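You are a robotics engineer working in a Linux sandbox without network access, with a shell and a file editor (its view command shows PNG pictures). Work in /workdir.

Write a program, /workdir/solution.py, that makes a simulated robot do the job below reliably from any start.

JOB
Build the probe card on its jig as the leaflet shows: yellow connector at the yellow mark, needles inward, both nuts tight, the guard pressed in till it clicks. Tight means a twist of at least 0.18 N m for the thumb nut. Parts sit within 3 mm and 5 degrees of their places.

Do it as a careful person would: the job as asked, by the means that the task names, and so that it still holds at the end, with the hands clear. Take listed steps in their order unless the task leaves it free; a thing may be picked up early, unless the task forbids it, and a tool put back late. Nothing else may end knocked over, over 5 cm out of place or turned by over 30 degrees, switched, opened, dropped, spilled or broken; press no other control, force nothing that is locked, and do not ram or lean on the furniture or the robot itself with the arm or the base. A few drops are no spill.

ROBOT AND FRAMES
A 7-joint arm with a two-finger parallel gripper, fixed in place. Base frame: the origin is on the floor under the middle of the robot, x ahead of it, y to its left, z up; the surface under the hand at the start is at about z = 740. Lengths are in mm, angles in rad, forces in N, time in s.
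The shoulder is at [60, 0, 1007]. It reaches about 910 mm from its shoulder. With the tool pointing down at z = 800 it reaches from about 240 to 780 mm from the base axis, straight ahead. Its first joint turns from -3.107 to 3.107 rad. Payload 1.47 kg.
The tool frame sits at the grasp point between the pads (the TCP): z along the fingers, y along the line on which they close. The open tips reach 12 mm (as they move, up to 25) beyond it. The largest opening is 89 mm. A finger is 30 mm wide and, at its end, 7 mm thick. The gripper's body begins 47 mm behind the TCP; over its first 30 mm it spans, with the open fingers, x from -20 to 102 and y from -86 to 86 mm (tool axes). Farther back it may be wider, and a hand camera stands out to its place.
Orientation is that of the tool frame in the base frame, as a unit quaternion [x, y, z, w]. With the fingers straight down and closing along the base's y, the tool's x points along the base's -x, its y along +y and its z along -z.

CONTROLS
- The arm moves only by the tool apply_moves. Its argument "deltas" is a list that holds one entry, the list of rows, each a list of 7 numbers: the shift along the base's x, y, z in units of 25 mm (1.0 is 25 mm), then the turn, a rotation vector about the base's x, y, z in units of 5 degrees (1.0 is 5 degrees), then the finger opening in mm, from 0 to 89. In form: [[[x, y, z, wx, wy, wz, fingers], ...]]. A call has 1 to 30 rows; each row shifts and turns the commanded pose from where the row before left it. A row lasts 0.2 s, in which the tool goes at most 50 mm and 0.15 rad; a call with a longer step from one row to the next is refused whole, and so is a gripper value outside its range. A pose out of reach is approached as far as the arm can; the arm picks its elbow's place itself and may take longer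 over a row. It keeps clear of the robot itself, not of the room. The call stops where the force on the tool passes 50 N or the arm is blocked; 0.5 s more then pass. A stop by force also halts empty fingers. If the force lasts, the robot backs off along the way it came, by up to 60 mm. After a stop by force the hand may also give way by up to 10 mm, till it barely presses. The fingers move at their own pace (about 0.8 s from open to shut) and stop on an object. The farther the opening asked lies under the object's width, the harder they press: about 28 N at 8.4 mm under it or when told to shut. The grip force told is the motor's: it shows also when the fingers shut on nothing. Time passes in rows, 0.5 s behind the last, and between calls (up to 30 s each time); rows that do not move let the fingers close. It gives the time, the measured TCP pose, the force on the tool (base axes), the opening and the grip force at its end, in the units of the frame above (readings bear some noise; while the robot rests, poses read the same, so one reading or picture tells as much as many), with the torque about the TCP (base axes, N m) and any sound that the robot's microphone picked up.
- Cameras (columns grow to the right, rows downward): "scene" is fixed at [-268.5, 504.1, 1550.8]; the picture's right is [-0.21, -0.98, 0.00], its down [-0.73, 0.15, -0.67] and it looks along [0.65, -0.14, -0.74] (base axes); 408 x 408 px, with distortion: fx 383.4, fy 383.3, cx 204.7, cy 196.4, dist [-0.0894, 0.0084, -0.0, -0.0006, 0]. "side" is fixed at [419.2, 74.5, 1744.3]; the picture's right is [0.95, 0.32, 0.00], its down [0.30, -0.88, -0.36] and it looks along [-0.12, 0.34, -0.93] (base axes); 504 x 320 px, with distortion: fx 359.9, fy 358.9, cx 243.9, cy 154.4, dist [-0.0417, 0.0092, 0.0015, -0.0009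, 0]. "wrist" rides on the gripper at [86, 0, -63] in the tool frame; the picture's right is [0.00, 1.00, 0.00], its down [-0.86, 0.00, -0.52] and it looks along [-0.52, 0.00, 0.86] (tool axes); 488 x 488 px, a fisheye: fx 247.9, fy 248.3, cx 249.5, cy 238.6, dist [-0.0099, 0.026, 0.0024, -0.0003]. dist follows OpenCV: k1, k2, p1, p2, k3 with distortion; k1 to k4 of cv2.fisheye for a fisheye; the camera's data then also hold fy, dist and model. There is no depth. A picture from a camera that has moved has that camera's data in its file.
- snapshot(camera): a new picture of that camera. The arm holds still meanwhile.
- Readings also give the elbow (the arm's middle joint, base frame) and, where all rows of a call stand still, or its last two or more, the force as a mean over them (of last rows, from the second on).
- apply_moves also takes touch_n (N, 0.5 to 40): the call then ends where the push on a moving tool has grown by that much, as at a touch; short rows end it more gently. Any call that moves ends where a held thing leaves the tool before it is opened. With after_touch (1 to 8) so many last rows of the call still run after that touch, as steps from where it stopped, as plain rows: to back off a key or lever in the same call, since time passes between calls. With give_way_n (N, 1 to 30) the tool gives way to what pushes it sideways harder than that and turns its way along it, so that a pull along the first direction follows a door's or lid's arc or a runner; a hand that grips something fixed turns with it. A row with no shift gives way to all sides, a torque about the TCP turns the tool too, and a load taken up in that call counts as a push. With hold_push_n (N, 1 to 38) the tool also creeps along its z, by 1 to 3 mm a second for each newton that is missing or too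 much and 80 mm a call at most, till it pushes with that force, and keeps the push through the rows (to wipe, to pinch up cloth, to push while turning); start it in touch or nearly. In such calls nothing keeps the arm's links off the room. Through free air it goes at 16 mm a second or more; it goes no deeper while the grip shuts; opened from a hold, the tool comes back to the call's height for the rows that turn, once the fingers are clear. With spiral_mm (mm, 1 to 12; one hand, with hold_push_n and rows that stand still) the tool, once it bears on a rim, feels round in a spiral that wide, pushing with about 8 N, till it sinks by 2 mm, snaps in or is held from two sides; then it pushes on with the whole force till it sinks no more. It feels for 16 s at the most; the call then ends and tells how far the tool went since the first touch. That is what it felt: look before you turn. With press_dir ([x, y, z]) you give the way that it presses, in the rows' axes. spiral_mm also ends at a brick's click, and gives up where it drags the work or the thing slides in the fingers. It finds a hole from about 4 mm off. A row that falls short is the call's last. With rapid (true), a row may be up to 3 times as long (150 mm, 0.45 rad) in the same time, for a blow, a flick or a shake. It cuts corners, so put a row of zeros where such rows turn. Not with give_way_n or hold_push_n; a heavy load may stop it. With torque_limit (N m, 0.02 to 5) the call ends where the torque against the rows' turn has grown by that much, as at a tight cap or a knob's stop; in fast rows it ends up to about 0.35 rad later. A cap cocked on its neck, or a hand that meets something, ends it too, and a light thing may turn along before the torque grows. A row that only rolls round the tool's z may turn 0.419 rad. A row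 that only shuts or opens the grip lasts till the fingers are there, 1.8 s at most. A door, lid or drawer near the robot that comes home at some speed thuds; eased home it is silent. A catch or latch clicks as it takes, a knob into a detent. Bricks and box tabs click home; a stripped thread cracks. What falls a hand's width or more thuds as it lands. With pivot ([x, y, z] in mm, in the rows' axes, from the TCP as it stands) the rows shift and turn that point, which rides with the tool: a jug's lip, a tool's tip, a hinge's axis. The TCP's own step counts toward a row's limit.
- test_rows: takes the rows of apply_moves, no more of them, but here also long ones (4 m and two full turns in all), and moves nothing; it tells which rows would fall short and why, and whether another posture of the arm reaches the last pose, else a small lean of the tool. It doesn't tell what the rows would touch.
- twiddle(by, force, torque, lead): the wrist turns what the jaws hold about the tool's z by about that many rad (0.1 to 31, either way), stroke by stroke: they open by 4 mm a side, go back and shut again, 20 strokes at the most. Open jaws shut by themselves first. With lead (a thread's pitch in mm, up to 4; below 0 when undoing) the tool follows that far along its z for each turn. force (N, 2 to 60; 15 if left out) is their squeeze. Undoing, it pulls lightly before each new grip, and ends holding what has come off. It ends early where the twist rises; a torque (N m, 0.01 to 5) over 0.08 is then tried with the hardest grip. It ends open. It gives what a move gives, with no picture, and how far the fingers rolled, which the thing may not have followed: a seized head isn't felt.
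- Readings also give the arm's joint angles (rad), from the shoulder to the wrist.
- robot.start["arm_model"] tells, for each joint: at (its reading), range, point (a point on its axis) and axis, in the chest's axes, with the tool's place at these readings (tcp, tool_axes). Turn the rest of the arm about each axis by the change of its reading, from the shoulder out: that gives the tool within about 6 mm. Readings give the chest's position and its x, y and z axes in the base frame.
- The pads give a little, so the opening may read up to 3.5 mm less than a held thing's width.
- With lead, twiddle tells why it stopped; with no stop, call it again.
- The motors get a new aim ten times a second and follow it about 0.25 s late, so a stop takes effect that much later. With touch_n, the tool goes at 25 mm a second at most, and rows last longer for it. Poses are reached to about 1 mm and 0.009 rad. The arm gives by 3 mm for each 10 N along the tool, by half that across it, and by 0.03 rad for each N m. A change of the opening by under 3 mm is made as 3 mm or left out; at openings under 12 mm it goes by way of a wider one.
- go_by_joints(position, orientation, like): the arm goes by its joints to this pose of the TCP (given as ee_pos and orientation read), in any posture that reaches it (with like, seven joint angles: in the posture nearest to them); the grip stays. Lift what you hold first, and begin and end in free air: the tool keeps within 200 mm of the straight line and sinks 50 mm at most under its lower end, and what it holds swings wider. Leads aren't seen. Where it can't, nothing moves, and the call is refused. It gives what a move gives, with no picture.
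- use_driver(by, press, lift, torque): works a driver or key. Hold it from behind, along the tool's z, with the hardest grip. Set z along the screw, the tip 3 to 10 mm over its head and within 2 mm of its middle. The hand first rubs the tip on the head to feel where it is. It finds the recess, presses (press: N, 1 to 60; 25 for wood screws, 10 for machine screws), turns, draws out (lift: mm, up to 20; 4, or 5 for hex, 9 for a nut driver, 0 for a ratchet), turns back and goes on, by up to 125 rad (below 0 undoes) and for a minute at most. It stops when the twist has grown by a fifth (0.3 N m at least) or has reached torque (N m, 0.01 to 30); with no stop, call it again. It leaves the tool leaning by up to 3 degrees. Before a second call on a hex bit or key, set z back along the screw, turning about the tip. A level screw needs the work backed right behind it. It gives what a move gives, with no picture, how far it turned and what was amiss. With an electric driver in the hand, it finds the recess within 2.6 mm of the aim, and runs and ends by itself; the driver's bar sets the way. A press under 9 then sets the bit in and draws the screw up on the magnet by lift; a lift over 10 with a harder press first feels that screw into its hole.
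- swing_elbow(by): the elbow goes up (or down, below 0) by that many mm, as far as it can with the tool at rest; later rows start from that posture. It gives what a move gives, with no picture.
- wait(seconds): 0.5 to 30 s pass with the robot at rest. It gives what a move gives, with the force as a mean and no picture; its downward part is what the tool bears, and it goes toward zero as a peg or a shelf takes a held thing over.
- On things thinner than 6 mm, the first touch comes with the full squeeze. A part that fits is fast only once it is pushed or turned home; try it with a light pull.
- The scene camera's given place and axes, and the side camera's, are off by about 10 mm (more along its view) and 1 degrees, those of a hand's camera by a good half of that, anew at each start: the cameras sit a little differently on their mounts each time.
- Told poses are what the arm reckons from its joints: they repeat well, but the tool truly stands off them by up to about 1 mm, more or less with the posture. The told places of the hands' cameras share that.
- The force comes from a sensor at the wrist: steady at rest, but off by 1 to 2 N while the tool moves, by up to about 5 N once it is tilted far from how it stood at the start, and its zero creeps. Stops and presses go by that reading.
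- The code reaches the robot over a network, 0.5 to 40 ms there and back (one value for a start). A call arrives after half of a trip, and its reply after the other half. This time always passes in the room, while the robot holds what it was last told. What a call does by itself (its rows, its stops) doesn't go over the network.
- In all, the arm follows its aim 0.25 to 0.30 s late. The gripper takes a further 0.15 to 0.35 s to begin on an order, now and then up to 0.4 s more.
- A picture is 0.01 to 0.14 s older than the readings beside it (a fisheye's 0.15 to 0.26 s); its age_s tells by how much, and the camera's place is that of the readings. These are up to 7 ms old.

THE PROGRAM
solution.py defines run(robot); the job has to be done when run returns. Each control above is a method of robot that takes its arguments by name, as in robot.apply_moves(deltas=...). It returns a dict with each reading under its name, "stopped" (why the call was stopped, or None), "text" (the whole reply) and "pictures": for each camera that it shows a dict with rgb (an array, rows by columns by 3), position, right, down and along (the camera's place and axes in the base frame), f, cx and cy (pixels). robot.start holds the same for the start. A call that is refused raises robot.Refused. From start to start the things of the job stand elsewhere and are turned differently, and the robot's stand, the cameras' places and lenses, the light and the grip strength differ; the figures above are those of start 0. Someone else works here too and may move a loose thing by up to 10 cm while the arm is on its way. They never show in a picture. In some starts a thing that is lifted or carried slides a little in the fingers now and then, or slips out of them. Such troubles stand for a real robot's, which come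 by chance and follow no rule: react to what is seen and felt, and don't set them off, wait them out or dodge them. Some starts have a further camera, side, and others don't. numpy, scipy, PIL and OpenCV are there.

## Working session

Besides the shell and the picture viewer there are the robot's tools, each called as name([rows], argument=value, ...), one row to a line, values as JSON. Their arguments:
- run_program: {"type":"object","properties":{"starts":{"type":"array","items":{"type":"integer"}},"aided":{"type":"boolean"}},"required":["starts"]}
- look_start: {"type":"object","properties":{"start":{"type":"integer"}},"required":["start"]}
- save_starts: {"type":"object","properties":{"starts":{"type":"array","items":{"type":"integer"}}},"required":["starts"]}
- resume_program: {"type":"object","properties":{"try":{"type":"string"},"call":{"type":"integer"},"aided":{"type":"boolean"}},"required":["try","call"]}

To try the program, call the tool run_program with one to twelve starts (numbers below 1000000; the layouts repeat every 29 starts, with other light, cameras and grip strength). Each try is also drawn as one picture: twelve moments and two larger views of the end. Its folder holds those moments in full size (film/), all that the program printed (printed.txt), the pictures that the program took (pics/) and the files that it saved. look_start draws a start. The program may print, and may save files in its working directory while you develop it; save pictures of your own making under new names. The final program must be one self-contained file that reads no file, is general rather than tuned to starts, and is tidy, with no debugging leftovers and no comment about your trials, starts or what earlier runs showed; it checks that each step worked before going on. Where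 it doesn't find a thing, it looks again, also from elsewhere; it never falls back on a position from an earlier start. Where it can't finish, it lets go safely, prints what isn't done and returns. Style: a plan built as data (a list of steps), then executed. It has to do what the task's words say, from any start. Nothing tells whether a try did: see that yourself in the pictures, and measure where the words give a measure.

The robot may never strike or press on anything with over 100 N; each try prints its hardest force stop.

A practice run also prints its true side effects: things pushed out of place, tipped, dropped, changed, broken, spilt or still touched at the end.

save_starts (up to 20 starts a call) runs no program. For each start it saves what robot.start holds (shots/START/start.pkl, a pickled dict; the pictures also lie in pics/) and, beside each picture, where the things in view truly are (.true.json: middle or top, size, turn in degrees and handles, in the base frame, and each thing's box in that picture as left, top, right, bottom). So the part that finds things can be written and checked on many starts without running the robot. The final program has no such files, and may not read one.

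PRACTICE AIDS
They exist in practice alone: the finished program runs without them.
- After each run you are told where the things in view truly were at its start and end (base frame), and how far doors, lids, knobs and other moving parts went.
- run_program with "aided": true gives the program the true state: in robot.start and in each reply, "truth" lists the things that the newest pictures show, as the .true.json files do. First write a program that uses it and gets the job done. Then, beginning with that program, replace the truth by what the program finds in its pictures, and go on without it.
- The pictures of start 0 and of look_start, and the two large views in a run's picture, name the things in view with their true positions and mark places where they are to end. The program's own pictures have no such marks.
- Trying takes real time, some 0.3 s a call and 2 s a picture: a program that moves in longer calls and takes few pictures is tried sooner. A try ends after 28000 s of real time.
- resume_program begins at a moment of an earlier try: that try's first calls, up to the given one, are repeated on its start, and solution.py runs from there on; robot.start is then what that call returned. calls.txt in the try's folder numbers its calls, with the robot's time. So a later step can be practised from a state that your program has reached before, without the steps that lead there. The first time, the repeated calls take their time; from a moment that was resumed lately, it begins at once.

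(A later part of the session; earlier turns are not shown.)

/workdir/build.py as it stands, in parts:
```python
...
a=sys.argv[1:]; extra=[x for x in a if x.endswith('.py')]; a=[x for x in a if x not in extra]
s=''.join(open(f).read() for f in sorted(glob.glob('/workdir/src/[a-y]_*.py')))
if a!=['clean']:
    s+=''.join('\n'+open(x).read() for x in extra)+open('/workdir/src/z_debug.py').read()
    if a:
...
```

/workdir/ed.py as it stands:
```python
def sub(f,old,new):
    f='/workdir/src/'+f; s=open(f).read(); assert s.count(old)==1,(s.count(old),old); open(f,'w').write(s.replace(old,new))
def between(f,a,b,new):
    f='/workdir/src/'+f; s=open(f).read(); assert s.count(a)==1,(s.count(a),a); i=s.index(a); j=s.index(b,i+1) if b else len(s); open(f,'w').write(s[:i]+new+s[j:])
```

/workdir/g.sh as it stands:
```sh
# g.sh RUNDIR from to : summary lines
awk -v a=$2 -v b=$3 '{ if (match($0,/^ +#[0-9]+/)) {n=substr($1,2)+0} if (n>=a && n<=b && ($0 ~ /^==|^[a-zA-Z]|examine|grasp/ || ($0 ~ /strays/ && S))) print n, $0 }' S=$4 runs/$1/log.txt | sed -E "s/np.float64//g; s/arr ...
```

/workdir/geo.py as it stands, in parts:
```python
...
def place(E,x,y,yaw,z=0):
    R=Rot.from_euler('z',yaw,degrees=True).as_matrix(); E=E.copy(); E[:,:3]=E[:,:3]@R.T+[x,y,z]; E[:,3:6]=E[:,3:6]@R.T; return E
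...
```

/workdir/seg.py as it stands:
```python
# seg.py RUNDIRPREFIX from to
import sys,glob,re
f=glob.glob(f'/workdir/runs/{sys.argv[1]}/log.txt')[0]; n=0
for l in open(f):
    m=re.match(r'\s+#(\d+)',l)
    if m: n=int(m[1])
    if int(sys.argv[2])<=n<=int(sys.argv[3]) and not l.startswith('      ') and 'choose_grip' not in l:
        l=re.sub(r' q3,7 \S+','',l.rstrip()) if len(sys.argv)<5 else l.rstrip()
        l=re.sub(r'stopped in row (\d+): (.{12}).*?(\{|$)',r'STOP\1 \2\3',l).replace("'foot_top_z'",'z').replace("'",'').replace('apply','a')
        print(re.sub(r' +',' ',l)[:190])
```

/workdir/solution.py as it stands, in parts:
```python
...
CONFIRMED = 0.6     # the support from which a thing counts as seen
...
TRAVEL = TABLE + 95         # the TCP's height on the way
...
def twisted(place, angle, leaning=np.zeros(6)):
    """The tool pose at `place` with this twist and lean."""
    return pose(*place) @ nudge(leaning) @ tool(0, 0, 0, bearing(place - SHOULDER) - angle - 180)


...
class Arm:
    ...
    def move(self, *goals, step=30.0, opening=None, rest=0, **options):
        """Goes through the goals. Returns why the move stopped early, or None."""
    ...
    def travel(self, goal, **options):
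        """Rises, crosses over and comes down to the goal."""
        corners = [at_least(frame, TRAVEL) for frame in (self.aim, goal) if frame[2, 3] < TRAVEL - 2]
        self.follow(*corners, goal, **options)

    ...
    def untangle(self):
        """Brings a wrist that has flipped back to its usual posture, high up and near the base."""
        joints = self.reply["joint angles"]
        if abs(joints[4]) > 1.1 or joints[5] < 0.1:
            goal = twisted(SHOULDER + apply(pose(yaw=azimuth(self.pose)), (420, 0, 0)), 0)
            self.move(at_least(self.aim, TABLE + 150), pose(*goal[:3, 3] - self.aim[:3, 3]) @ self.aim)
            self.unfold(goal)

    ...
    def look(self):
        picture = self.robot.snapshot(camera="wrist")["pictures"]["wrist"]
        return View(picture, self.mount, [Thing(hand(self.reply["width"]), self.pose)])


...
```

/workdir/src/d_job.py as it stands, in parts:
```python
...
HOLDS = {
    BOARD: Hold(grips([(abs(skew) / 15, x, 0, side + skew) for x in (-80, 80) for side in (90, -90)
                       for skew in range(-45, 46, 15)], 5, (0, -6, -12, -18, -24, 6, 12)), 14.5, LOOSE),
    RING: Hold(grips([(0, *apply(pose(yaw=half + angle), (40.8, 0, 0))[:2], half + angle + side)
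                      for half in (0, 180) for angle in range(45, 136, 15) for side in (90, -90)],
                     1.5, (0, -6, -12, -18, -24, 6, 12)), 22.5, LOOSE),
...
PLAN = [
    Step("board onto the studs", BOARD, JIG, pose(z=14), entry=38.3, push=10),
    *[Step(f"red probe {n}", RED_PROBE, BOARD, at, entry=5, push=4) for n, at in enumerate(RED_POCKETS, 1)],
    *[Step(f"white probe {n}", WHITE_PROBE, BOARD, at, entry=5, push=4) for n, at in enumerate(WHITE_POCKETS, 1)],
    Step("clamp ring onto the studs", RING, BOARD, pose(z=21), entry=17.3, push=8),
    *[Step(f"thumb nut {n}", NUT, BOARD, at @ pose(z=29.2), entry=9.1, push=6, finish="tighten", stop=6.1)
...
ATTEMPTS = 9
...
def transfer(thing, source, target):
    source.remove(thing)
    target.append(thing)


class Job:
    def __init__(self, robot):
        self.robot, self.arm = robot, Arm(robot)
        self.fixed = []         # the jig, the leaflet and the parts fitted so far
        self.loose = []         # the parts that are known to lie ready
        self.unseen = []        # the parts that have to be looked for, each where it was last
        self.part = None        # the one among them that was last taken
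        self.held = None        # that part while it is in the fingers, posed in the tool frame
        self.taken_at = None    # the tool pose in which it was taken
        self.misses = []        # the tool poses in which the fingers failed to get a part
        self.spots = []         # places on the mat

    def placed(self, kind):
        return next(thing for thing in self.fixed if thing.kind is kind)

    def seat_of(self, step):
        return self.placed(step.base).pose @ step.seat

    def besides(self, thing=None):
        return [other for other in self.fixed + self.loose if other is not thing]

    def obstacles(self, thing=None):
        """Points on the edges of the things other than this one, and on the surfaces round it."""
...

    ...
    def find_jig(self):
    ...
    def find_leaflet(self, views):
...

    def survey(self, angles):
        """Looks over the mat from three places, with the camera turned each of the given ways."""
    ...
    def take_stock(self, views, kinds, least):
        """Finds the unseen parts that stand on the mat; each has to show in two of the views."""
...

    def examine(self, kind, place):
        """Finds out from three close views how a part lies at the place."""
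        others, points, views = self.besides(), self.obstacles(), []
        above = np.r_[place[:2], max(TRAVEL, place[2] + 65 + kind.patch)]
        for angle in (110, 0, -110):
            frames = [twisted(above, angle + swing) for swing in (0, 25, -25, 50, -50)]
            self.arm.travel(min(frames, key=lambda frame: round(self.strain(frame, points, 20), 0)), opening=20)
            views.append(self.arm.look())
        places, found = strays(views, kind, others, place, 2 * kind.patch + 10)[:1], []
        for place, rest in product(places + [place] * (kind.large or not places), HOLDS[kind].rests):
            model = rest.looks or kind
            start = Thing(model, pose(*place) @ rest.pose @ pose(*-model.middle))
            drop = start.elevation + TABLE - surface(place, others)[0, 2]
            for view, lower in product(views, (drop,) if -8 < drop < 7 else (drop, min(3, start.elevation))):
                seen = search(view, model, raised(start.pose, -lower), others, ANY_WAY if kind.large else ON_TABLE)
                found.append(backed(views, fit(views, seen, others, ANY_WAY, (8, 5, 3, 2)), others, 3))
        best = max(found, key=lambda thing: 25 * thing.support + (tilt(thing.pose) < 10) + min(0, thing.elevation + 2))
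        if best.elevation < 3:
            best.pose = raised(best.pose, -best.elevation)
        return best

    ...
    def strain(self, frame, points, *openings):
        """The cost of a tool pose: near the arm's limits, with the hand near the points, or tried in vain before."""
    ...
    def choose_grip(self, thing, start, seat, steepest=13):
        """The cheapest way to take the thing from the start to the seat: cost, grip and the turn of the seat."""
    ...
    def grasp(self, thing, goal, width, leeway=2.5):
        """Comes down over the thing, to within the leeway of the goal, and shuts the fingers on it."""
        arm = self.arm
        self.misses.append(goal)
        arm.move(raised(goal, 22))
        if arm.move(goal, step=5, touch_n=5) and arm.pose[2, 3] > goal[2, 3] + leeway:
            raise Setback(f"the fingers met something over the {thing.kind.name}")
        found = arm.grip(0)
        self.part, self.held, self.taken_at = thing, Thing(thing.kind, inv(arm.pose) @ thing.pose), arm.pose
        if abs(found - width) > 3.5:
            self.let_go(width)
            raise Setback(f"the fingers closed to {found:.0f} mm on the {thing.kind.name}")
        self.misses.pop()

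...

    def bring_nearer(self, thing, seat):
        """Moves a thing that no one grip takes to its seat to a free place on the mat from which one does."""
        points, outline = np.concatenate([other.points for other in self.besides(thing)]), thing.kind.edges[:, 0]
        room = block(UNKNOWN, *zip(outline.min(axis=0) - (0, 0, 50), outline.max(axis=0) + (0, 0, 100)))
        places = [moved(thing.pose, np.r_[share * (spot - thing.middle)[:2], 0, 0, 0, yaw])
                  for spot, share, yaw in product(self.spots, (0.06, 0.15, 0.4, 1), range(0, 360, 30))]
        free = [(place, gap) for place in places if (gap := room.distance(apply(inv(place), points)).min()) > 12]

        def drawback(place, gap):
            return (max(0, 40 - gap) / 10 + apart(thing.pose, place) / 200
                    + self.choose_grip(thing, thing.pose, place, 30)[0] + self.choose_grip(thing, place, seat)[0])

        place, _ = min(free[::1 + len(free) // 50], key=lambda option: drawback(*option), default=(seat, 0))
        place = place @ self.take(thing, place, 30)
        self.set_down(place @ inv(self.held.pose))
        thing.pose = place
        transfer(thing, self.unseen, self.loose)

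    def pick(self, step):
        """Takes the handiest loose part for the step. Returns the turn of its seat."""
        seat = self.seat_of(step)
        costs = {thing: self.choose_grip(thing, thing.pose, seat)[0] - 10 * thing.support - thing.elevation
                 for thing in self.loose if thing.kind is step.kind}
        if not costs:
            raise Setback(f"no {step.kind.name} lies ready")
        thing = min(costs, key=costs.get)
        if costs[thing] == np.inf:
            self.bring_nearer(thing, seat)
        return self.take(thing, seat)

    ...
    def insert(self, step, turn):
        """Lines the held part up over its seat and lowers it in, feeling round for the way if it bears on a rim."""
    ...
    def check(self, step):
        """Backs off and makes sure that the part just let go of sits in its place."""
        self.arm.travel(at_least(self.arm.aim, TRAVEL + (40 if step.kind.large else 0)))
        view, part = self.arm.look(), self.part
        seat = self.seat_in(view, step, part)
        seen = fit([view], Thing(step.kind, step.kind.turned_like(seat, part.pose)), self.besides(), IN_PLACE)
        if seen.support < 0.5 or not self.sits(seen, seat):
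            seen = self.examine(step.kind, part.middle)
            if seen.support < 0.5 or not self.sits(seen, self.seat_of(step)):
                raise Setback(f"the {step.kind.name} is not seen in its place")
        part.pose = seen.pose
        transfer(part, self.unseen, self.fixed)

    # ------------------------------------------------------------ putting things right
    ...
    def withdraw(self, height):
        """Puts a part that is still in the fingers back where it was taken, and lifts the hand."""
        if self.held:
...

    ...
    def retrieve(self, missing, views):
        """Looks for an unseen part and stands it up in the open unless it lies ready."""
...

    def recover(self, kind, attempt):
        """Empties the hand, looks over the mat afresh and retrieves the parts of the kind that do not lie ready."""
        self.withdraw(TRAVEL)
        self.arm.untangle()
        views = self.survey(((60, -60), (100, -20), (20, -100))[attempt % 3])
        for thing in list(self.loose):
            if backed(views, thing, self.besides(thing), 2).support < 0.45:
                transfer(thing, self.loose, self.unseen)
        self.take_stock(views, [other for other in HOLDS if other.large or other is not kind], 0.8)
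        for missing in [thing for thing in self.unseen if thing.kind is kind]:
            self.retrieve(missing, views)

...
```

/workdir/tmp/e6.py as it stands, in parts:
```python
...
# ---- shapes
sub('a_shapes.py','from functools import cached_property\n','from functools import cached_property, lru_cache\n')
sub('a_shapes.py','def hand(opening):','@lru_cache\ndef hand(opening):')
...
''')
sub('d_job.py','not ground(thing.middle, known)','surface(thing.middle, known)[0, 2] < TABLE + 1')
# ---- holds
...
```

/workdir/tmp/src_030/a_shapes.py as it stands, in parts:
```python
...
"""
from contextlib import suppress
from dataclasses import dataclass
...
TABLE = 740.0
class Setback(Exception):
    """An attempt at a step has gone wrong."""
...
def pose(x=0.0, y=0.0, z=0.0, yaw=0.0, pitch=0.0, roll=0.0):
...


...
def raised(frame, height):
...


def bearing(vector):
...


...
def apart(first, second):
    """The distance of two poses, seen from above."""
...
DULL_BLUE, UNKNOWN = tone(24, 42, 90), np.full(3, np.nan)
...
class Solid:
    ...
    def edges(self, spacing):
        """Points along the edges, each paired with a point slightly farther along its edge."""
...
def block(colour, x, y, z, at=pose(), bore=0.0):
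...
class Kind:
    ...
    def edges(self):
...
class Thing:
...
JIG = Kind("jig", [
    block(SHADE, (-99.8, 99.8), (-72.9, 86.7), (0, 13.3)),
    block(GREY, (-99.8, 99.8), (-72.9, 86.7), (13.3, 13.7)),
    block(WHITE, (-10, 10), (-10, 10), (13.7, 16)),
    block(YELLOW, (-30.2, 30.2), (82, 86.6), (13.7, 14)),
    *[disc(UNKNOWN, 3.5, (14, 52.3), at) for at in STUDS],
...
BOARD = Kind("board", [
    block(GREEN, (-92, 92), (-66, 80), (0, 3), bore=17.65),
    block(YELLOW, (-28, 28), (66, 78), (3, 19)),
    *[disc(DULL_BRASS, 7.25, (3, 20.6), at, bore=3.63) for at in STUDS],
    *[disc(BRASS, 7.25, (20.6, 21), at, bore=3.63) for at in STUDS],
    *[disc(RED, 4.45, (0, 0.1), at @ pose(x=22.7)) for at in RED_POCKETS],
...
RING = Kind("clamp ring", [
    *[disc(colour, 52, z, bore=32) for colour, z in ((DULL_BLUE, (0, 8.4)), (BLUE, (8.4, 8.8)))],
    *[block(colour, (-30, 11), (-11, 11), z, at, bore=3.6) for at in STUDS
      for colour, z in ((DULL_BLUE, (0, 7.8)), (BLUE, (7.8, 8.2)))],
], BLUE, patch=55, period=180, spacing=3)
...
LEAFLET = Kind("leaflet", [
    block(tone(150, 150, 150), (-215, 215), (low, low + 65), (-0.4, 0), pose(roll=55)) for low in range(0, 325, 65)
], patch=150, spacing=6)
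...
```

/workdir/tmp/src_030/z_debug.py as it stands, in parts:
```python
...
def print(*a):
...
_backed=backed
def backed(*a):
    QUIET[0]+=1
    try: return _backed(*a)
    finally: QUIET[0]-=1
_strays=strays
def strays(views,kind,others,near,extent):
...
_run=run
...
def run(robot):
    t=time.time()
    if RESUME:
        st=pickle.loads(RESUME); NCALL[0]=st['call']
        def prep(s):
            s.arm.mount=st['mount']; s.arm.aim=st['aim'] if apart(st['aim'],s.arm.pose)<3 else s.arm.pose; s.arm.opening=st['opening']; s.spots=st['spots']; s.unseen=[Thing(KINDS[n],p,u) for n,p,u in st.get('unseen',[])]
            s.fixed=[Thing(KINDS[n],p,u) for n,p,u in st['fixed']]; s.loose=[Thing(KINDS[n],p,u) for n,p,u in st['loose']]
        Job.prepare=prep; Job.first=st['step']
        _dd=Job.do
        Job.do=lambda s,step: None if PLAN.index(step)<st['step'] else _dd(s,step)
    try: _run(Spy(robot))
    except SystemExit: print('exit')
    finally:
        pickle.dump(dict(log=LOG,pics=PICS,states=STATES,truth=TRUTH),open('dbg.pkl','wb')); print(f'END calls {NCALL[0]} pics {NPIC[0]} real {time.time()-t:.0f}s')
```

```bash
cd /workdir && export PYTHONPATH=.:$PYTHONPATH && python3 - <<'E'
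from ed import *
sub('a_shapes.py','from contextlib import suppress','from collections import Counter\nfrom contextlib import suppress')
sub('d_job.py','''        self.spots = []         # places on the mat
''','''        self.spots = []         # places on the mat
        self.done = {}          # the part fitted in each step so far

    @property
    def to_do(self):
        return [step for step in PLAN if step not in self.done]
''')
between('d_job.py','    def examine(self, kind, place):','        places, found = strays(','''    def look_round(self, place, height):
        """Looks at the place from three sides, with the TCP that far over it."""
        above, points, views = np.r_[place[:2], max(TRAVEL, place[2] + height)], self.obstacles(), []
        for angle in (110, 0, -110):
            frames = [twisted(above, angle + swing) for swing in (0, 25, -25, 50, -50)]
            self.arm.travel(min(frames, key=lambda frame: round(self.strain(frame, points, 20), 0)), opening=20)
            views.append(self.arm.look())
        return views

    def examine(self, kind, place):
        """Finds out from close views how a part lies at the place."""
        others, views = self.besides(), self.look_round(place, 65 + kind.patch)
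''')
sub('d_job.py','''        arm = self.arm
        self.misses.append(goal)
        arm.move(raised(goal, 22))
''','''        arm, up = self.arm, (0, 0, 1) - goal[2, 1] * goal[:3, 1]
        self.misses.append(goal)
        arm.move(pose(*22 * up) @ goal)
''')
between('d_job.py','    def bring_nearer(self, thing, seat):','        free = [','''    def shift(self, thing, seat):
        """Moves a thing to a free place on the mat from which one grip takes it to its seat."""
        points, outline = np.concatenate([other.points for other in self.besides(thing)]), thing.kind.edges[:, 0]
        room = block(UNKNOWN, *zip(outline.min(axis=0) - (0, 0, 50), outline.max(axis=0) + (0, 0, 100)))
        places = [pose(*(thing.middle + share * (spot - thing.middle))[:2], TABLE, bearing(thing.pose[:, 0]) + yaw)
                  for spot, share, yaw in product(self.spots, (0.06, 0.15, 0.4, 1), range(0, 360, 30))]
''')
between('d_job.py','        costs = {thing: self.choose_grip(thing, thing.pose, seat)[0] - 10','        if not costs:','''        costs = {thing: self.choose_grip(thing, thing.pose, seat)[0] - 10 * thing.support - thing.elevation
                 - 50 * (apart(thing.pose, seat) < 20) for thing in self.loose if thing.kind is step.kind}
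''')
sub('d_job.py','self.bring_nearer(thing, seat)','self.shift(thing, seat)')
sub('d_job.py','"""Takes the handiest loose part for the step. Returns the turn of its seat."""','"""Takes the loose part that is handiest for the step, or most in its way. Returns the turn of its seat."""')
sub('d_job.py','''        part.pose = seen.pose
        transfer(part, self.unseen, self.fixed)
''','''        part.pose, self.done[step], self.arm.heard = seen.pose, part, ""
        transfer(part, self.unseen, self.fixed)
''')
between('d_job.py','    def recover(self, kind, attempt):',None,'''    def review_probes(self):
        """Takes back the step of each probe that a falling part has upset, once the ring is out of the way."""
        board = self.placed(BOARD)
        for ring in [thing for thing in self.loose if thing.kind is RING]:
            if norm(ring.points - board.middle, axis=1).min() < 70:
                self.shift(ring, board.pose)
        views = self.look_round(board.middle, 95)
        for step, part in list(self.done.items()):
            if part is not board and backed(views, part, self.besides(part), 3).support < 0.55:
                del self.done[step]
                transfer(part, self.fixed, self.unseen)
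                self.retrieve(part, views)

    def recover(self, kind, attempt):
        """Empties the hand, looks over the mat afresh and retrieves the parts of the kind that do not lie ready."""
        self.withdraw(TRAVEL)
        self.arm.untangle()
        views = self.survey(((60, -60), (100, -20), (20, -100))[attempt % 3])
        for thing in list(self.loose):
            if backed(views, thing, self.besides(thing), 2).support < 0.45:
                transfer(thing, self.loose, self.unseen)
        self.take_stock(views, [other for other in HOLDS if other.large or other is not kind], 0.8)
        for missing in [thing for thing in self.unseen if thing.kind.large or thing.kind is kind]:
            self.retrieve(missing, views)
        if len(self.done) > 1 and any(thing.kind is RING for thing in self.loose):
            self.review_probes()

    # ------------------------------------------------------------ the whole

    def prepare(self):
        views = self.find_jig()
        self.find_leaflet(views[:1] + views[-1:])
        self.unseen = [Thing(step.kind, self.placed(JIG).pose @ pose(y=-100)) for step in PLAN]
        self.take_stock(self.survey((-60, 60)) + views, HOLDS, CONFIRMED)
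        self.spots = [(first.middle + second.middle) / 2
                      for n, first in enumerate(self.loose) for second in self.loose[n:]]

    def do(self, step):
        self.insert(step, self.pick(step))
        getattr(self, step.finish)()
        self.check(step)

    def execute(self):
        """Does the first step that is not done till none is left, and puts things right after each setback."""
        setbacks, in_order = Counter(), True
        while self.to_do:
            step = self.to_do[0]
            try:
                if in_order:
                    self.do(step)
                else:
                    self.recover(step.kind, setbacks[step])
                in_order = True
            except (Setback, self.robot.Refused) as setback:
                print(f"{step.title}: {setback}")
                setbacks[step] += 1
                in_order = False
            if setbacks[step] == ATTEMPTS:
                raise Setback(f"given up after {ATTEMPTS} attempts")


def run(robot):
    job = Job(robot)
    try:
        job.prepare()
        job.execute()
    except (Setback, robot.Refused) as setback:
        print(f"Stopped: {setback}. Not done: {', '.join(step.title for step in job.to_do)}.")
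    with suppress(Setback, robot.Refused):
        job.withdraw(TABLE + 200)
''')
sub('d_job.py','''    def review_probes(self):
        """Takes back the step of each probe that a falling part has upset, once the ring is out of the way."""
        board = self.placed(BOARD)
        for ring in [thing for thing in self.loose if thing.kind is RING]:
            if norm(ring.points - board.middle, axis=1).min() < 70:
                self.shift(ring, board.pose)
''','''    def review_probes(self, ring):
        """Takes back the step of each probe that a falling part has upset, once the ring is out of the way."""
        board = self.placed(BOARD)
        if norm(ring.points - board.middle, axis=1).min() < 70:
            self.shift(ring, board.pose)
''')
sub('d_job.py','''        if len(self.done) > 1 and any(thing.kind is RING for thing in self.loose):
            self.review_probes()
''','''        ring = next((thing for thing in self.loose if thing.kind is RING), None)
        if ring and len(self.done) > 1:
            self.review_probes(ring)
''')
between('z_debug.py','        Job.prepare=prep; Job.first','    try: _run(Spy','''            s.done=dict(zip(PLAN,[t for t in s.fixed if t.kind not in(JIG,LEAFLET)]))
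        Job.prepare=prep
''')
sub('z_debug.py','''    try: return _backed(*a)
    finally: QUIET[0]-=1''','''    try: o=_backed(*a)
    finally: QUIET[0]-=1
    if not QUIET[0] and a[3]==3: print(f'  examine-backed {o.kind.name} {o.support:.2f}')
    return o''')
E
grep -n "moved(" src/*.py | head; python3 build.py 030_start103 168; python3 - <<'E'
import ast; ast.parse(open('/workdir/solution.py').read())
E
```

```text
src/a_shapes.py:43:def moved(frame, change):
src/b_vision.py:156:            frame = moved(thing.pose, trial)
src/b_vision.py:161:        fitted.pose = moved(thing.pose, change)
```

resume_program(try="030_start103", call=170, aided=true)

```text
start 103: the program ran to its end; ended at 1646 s after 406 calls; force stops 0; side effects: none; picture: runs/031_start103/film.png
truly, at the start (base frame, mm): probe board middle [379.0, 704.0, 751.0], turned 141.0 degrees; red probe middle [284.0, 437.0, 749.0], turned 34.0 degrees; white probe middle [539.0, 280.0, 749.0], turned 139.0 degrees; red probe middle [292.0, 589.0, 749.0], turned 53.0 degrees; white probe middle [511.0, 212.0, 749.0], turned 90.0 degrees; red probe middle [237.0, 537.0, 749.0], turned -37.0 degrees; white probe middle [711.0, 280.0, 749.0], turned -177.0 degrees; red probe middle [173.0, 583.0, 749.0], turned -70.0 degrees; white probe middle [635.0, 203.0, 749.0], turned 178.0 degrees; clamp ring middle [658.0, 371.0, 744.0], turned 38.0 degrees; thumb nut middle [347.0, 526.0, 747.0], turned -7.0 degrees; thumb nut middle [426.0, 256.0, 747.0], turned 40.0 degrees; needle guard middle [416.0, 370.0, 753.0], turned -49.0 degrees
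truly, at the end (base frame, mm): probe board middle [513.0, 500.0, 765.0], turned -45.0 degrees; red probe middle [521.0, 524.0, 766.0], turned 68.0 degrees; white probe middle [538.0, 507.0, 766.0], turned 23.0 degrees; red probe middle [480.0, 507.0, 766.0], turned 158.0 degrees; white probe middle [520.0, 465.0, 766.0], turned -67.0 degrees; red probe middle [538.0, 483.0, 766.0], turned -23.0 degrees; white probe middle [479.0, 483.0, 766.0], turned -156.0 degrees; red probe middle [496.0, 466.0, 766.0], turned -112.0 degrees; white probe middle [496.0, 524.0, 766.0], turned 112.0 degrees; clamp ring middle [509.0, 495.0, 780.0], turned -45.0 degrees; thumb nut middle [566.0, 439.0, 790.0], turned -68.0 degrees; thumb nut middle [452.0, 552.0, 790.0], turned -160.0 degrees; needle guard middle [509.0, 495.0, 790.0], turned -36.0 degrees; probe card leaflet middle [777.0, 633.0, 873.0], turned -52.0 degrees; paste pot middle [226.0, 764.0, 758.0], turned -45.0 degrees
170 clamp ring onto the studs: the clamp ring is not where it was seen
216 clamp ring onto the studs: the fingers closed to 0 mm on the red probe
240 red probe 4: the fingers closed to 0 mm on the red probe
264 red probe 4: the fingers closed to 0 mm on the red probe
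solution.py:1169: UserWarning: Gimbal lock detected. Setting third angle to zero since it is not possible to uniquely determine all angles.
  self.grasp(thing, goal, width, leeway=5)
493 thumb nut 2: the part has slipped out of the fingers
574 END calls 574 pics 115 real 1539s
```

```bash
cd /workdir && f() { bash g.sh $1 $2 $3 | sed -E 's/"TRUE/T/; s/, tilt, / t/; s/, elev, / e/' | cut -c1-165; }; f 031_start103 170 600; python3 seg.py 031_start103 210 218 | cut -c1-170
```

```text
188 examine 19.5s (clamp ring, (0.8), ([540.1, 373.2, 753.0, 111.2, -8.1, -0.8]) t8 e(0.0), T [-0.5 0.5 -0.2] {yaw: 111.0, tilt: 8, z: [739.0, 776.0]}")
190 grasp clamp ring [-28.8 -28.8 26.5 -45. 0. 180. ] twist -32 tilt 8 strain 0.0
203 examine-backed red probe 0.9
203 examine-backed red probe 0.7
203 examine-backed red probe 0.8
203 examine-backed red probe 0.1
210 examine 18.7s (red probe, (0.8), ([ 496.8, 454.1, 760.3, -113.0, 0.1, 48.5]) t49 e(16.6), T [ 0.7 -0.8 0.4] {yaw: -112.0, tilt: 49, z: [756.0, 776.0]}")
212 grasp red probe [ 16. 27. 9. -180. -0. -90.] twist -22 tilt 41 strain 45.9
216 clamp ring onto the studs: the fingers closed to 0 mm on the red probe
234 examine 17.9s (red probe, (0.7), ([ 496.6, 455.4, 760.7 , -111.2, 1.4, 51.4]) t51 e(16.5), T [ 0.9 -0.2 0.9] {yaw: -111.0, tilt: 52, z: [756.0, 777.0]}")
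236 grasp red probe [ 12.7 24.5 9. 165. 0. -90. ] twist -19 tilt 42 strain 64.3
240 red probe 4: the fingers closed to 0 mm on the red probe
258 examine 17.5s (red probe, (0.8), ([ 496.8, 455.1, 760.1, -113.0, -1.1, 50.5]) t51 e(16.1), T [ 0.8 -0.2 0.7] {yaw: -112.0, tilt: 51, z: [756.0, 776.0]}")
260 grasp red probe [ 18. 23. 9. -180. -0. -90.] twist -22 tilt 39 strain 66.5
264 red probe 4: the fingers closed to 0 mm on the red probe
282 examine 19.4s (red probe, (0.8), ([ 489.4 , 458.0, 760.8, -112.3, 0.0, -54.3]) t54 e(16.8), T [ 1.0 0.0 -0.2] {yaw: -113.0, tilt: 56, z: [757.0, 775.0]}")
285 grasp red probe [ 18. -27. 9. 0. 0. -90.] twist 159 tilt 36 strain 31.7
298 examine 19.3s (red probe, (0.8), ([215.1 , 560.9, 746.4, 159.9, -0.3, -94.4]) t94 e(0.0), T [0.5 0.6 0.8] {yaw: 160.0, tilt: 90, z: [740.0, 750.0]}")
300 grasp red probe [-12.2 -26.2 6.9 155.0 -1.8 85.9] twist 93 tilt 25 strain 3.0
311 examine 20.3s (red probe, (0.7), ([239.4 , 518.2, 755.0, -65.8, 88.9, 37.5]) t89 e(0.0), T [ 0.6 -0.0 0.7] {yaw: -104.0, tilt: 90, z: [740.0, 793.0]}")
313 grasp red probe [-13. 0.1 9. -0.6 90. 0. ] twist -6 tilt 1 strain 0.1
324 examine 20.1s (red probe, (0.7), ([187.2, 571.1, 755.0, -85.9, 89.7, 100.2]) t90 e(0.0), T [0.5 0.3 1.2] {yaw: 174.0, tilt: 90, z: [740.0, 793.0]}")
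326 grasp red probe [-21.9 0.1 25.8 -0.2 -65. 180. ] twist -94 tilt 25 strain 0.0
338 examine 16.7s (red probe, (0.7), ([214.3, 552.4 , 740.0, -10.9, -0.1, -0.3]) t0 e(0.0), T [-0.9 -0.8 -0.0] {yaw: -11.0, tilt: 0, z: [740.0, 758.0]}")
345 examine-backed red probe 0.8
345 examine-backed red probe 0.8
345 examine-backed red probe 0.8
345 examine-backed white probe 0.7
345 examine-backed white probe 0.8
345 examine-backed white probe 0.8
345 examine-backed white probe 0.1
352 examine 21.8s (white probe, (0.8), ([521.9, 453.3, 760.9, -67.2, -0.5, -59.2]) t59 e(16.5), T [-0.2 0.0 -0.7] {yaw: -68.0, tilt: 60, z: [757.0, 774.0]}")
354 grasp white probe [ -0. -27. 9. 180. -0. 90.] twist -68 tilt 31 strain 2.5
366 examine 18.2s (white probe, (0.8), ([288.9, 435.4, 745. , -32.0, 0.0, -84.1]) t84 e(0.0), T [-0.7 0.8 -0.7] {yaw: -33.0, tilt: 90, z: [740.0, 750.0]}")
368 grasp white probe [-12.2 -26.1 11.6 155.1 2.4 95.3] twist -84 tilt 25 strain 3.1
378 examine 14.5s (white probe, (0.7), ([315.1, 399.7, 745.0, 4.6, -0.4 , -81.3]) t81 e(0.0), T [-1.0 1.1 -0.8 ] {yaw: 4.0, tilt: 90, z: [740.0, 750.0]}")
380 grasp white probe [-12.2 -25.9 12.9 155.2 3.6 97.8] twist -125 tilt 25 strain 0.7
392 examine 18.9s (white probe, (0.8), ([309.7, 422.8, 755.0, -92.4, 89.2, 22.1 ]) t89 e(0.0), T [ 0.6 -0.6 1.1] {yaw: -115.0, tilt: 90, z: [740.0, 793.0]}")
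394 grasp white probe [-13. 0.0 9. -0.3 90. 0. ] twist -6 tilt 1 strain 0.1
406 examine 18.8s (white probe, (0.8), ([287.9, 449.4, 755.0, -46.0, 89.4, -12.7]) t89 e(0.0), T [ 0.5 -0.6 -0.0] {yaw: -33.0, tilt: 90, z: [740.0, 793.0]}")
408 grasp white probe [-21.9 -0.0 25.8 0.1 -65. 180. ] twist 93 tilt 24 strain 2.8
419 examine 16.5s (white probe, (0.7), ([303.3, 414.9 , 740.0, -25.9, 0.0, -0.3]) t0 e(0.0), T [-0.0 0.0 -0.0] {yaw: -26.0, tilt: 0, z: [740.0, 758.0]}")
419 == red probe 4 after call 420 t=1020.4
421 grasp red probe [ 0. -0. 32.5 180. 0. 180. ] twist -95 tilt 0 strain 0.0
432 == white probe 4 after call 433 t=1047.8
434 grasp white probe [ 2.6 0. 33.9 -180. -6. -180. ] twist -95 tilt 6 strain 0.0
446 == clamp ring onto the studs after call 447 t=1075.4
448 grasp clamp ring [ 20.4 -35.3 26.5 30. 0. 180. ] twist -55 tilt 0 strain 1.7
470 == thumb nut 1 after call 471 t=1125.6
472 grasp thumb nut [ 0. 0. 30.5 60. 0. 180. ] twist 3 tilt 0 strain 0.0
486 == thumb nut 2 after call 487 t=1321.7
488 grasp thumb nut [ 0. 0. 30.5 30. 0. 180. ] twist 3 tilt 0 strain 0.0
493 thumb nut 2: the part has slipped out of the fingers
512 examine 16.9s (thumb nut, (0.7), ([ 410.4, 292.3, 754.9, -171.4, 0.1, -179.2 ]) t179 e(0.0), T [ 0.5 -0.1 0.4] {yaw: 15.0, tilt: 180, z: [740.0, 755.0]}")
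514 grasp thumb nut [ -4.5 -17. -11.2 74.8 65. -0.2 ] twist -76 tilt 64 strain 3.2
526 examine 16.3s (thumb nut, (0.7), ([ 515.1, 215.9, 753.0, 93.1, -89.2, -151.8]) t91 e(0.0), T [ 0.0 -0.7 1.2] {yaw: -148.0, tilt: 90, z: [739.0, 767.0]}")
528 grasp thumb nut [ 18.3 -0.1 25.3 179.6 -65. 180. ] twist -93 tilt 26 strain 3.7
539 examine 16.3s (thumb nut, (0.8), ([517.5, 219.2, 740.2 , -16.5, -0.3, -1.7]) t2 e(0.0), T [-0.4 -0.5 -0.7] {yaw: -157.0, tilt: 0, z: [740.0, 755.0]}")
539 == thumb nut 2 after call 540 t=1433.7
541 grasp thumb nut [ -0. 0. 30.5 45. 0. 180. ] twist -3 tilt 2 strain 0.0
557 == guard into the ring after call 558 t=1620.7
559 grasp guard [ -0. 0. 39. 45. 0. 180.] twist -1 tilt 0 strain 0.0
574 END calls 574 pics 115 real 1539s
 #210 a17 p[491.0, 458.3, 839.7] w19.7 F[-0.7, 0.3, -0.3]
 strays red probe near [490.88 457.81 764.67] 0.1s [491.07 457.06 764.56]
 examine 18.7s (red probe, np.float64(0.83), array([ 496.84, 454.11, 760.34, -113.02, 0.12, 48.51]), tilt, 49, elev, np.float64(16.6), "TRUE [ 0.73 -0.85 0.47] {yaw: -112
 #212 a16 p[501.9, 435.1, 834.7] w22.8 F[-0.4, 0.1, 0.4]
 grasp red probe [ 16. 27. 9. -180. -0. -90.] twist -22 tilt 41 strain 45.9
 #213 a2 p[510.9, 431.2, 799.4] w22.8 F[-0.5, 0.6, 0.7]
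 #214 a4 {touch_n: 5} p[501.2, 434.1, 787.2] w22.8 F[-0.7, 0.7, 0.6] STOP4 the force on
 #215 a2 p[501.8, 434.2, 786.8] w0.0 F[-0.4, 0.5, 0.4]
 #216 a2 p[501.8, 434.4, 787.7] w28.9 F[-0.6, 1.5, 2.6]
clamp ring onto the studs: the fingers closed to 0 mm on the red probe
 #217 a2 p[501.9, 433.8, 834.5] w28.9 F[-0.4, 0.8, -0.2]
 #218 a17 p[608.1, 297.0, 920.3] w20.1 F[-0.8, 0.5, -0.5]
```

```bash
cd /workdir && ls && wc -l src/*.py && cat build.py
```

```text
ba.py
ba2.py
build.py
ctx.py
dev.py
ed.py
g.sh
g1.py
g2.py
g3.py
g4.py
geo.py
j1.py
lib.py
mv.py
off.py
ov.py
pics
rec.sh
refit.py
rep.py
runs
seg.py
sheet.py
shots
solution.py
src
start0
t1.py
t2.py
tmp
tries.py
truth.py
v1.py
v2.py
v3.py
  292 src/a_shapes.py
  226 src/b_vision.py
  142 src/c_arm.py
  607 src/d_job.py
  111 src/z_debug.py
 1378 total
# build.py [clean | RUN CALL] [extra.py]   (state of the last step begun at or before CALL)
import glob,sys,pickle
a=sys.argv[1:]; extra=[x for x in a if x.endswith('.py')]; a=[x for x in a if x not in extra]
s=''.join(open(f).read() for f in sorted(glob.glob('/workdir/src/[a-y]_*.py')))
if a!=['clean']:
    s+=''.join('\n'+open(x).read() for x in extra)+open('/workdir/src/z_debug.py').read()
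    if a:
        d=pickle.load(open((glob.glob(f'/workdir/runs/{a[0]}/dbg.pkl')+glob.glob(f'/workdir/runs/{a[0]}*/dbg.pkl'))[0],'rb'))['states']; st=dict(d[max(k for k in d if k<=int(a[1]))],call=int(a[1]))
        if 'spots' not in st:
            L=[p[:3,3] for _,p,_ in d[min(d)]['loose']]; st['spots']=[(p+q)/2 for i,p in enumerate(L) for q in L[i:]]
        s=s.replace('RESUME=None','RESUME='+repr(pickle.dumps(st)))
open('/workdir/solution.py','w').write(s)
```

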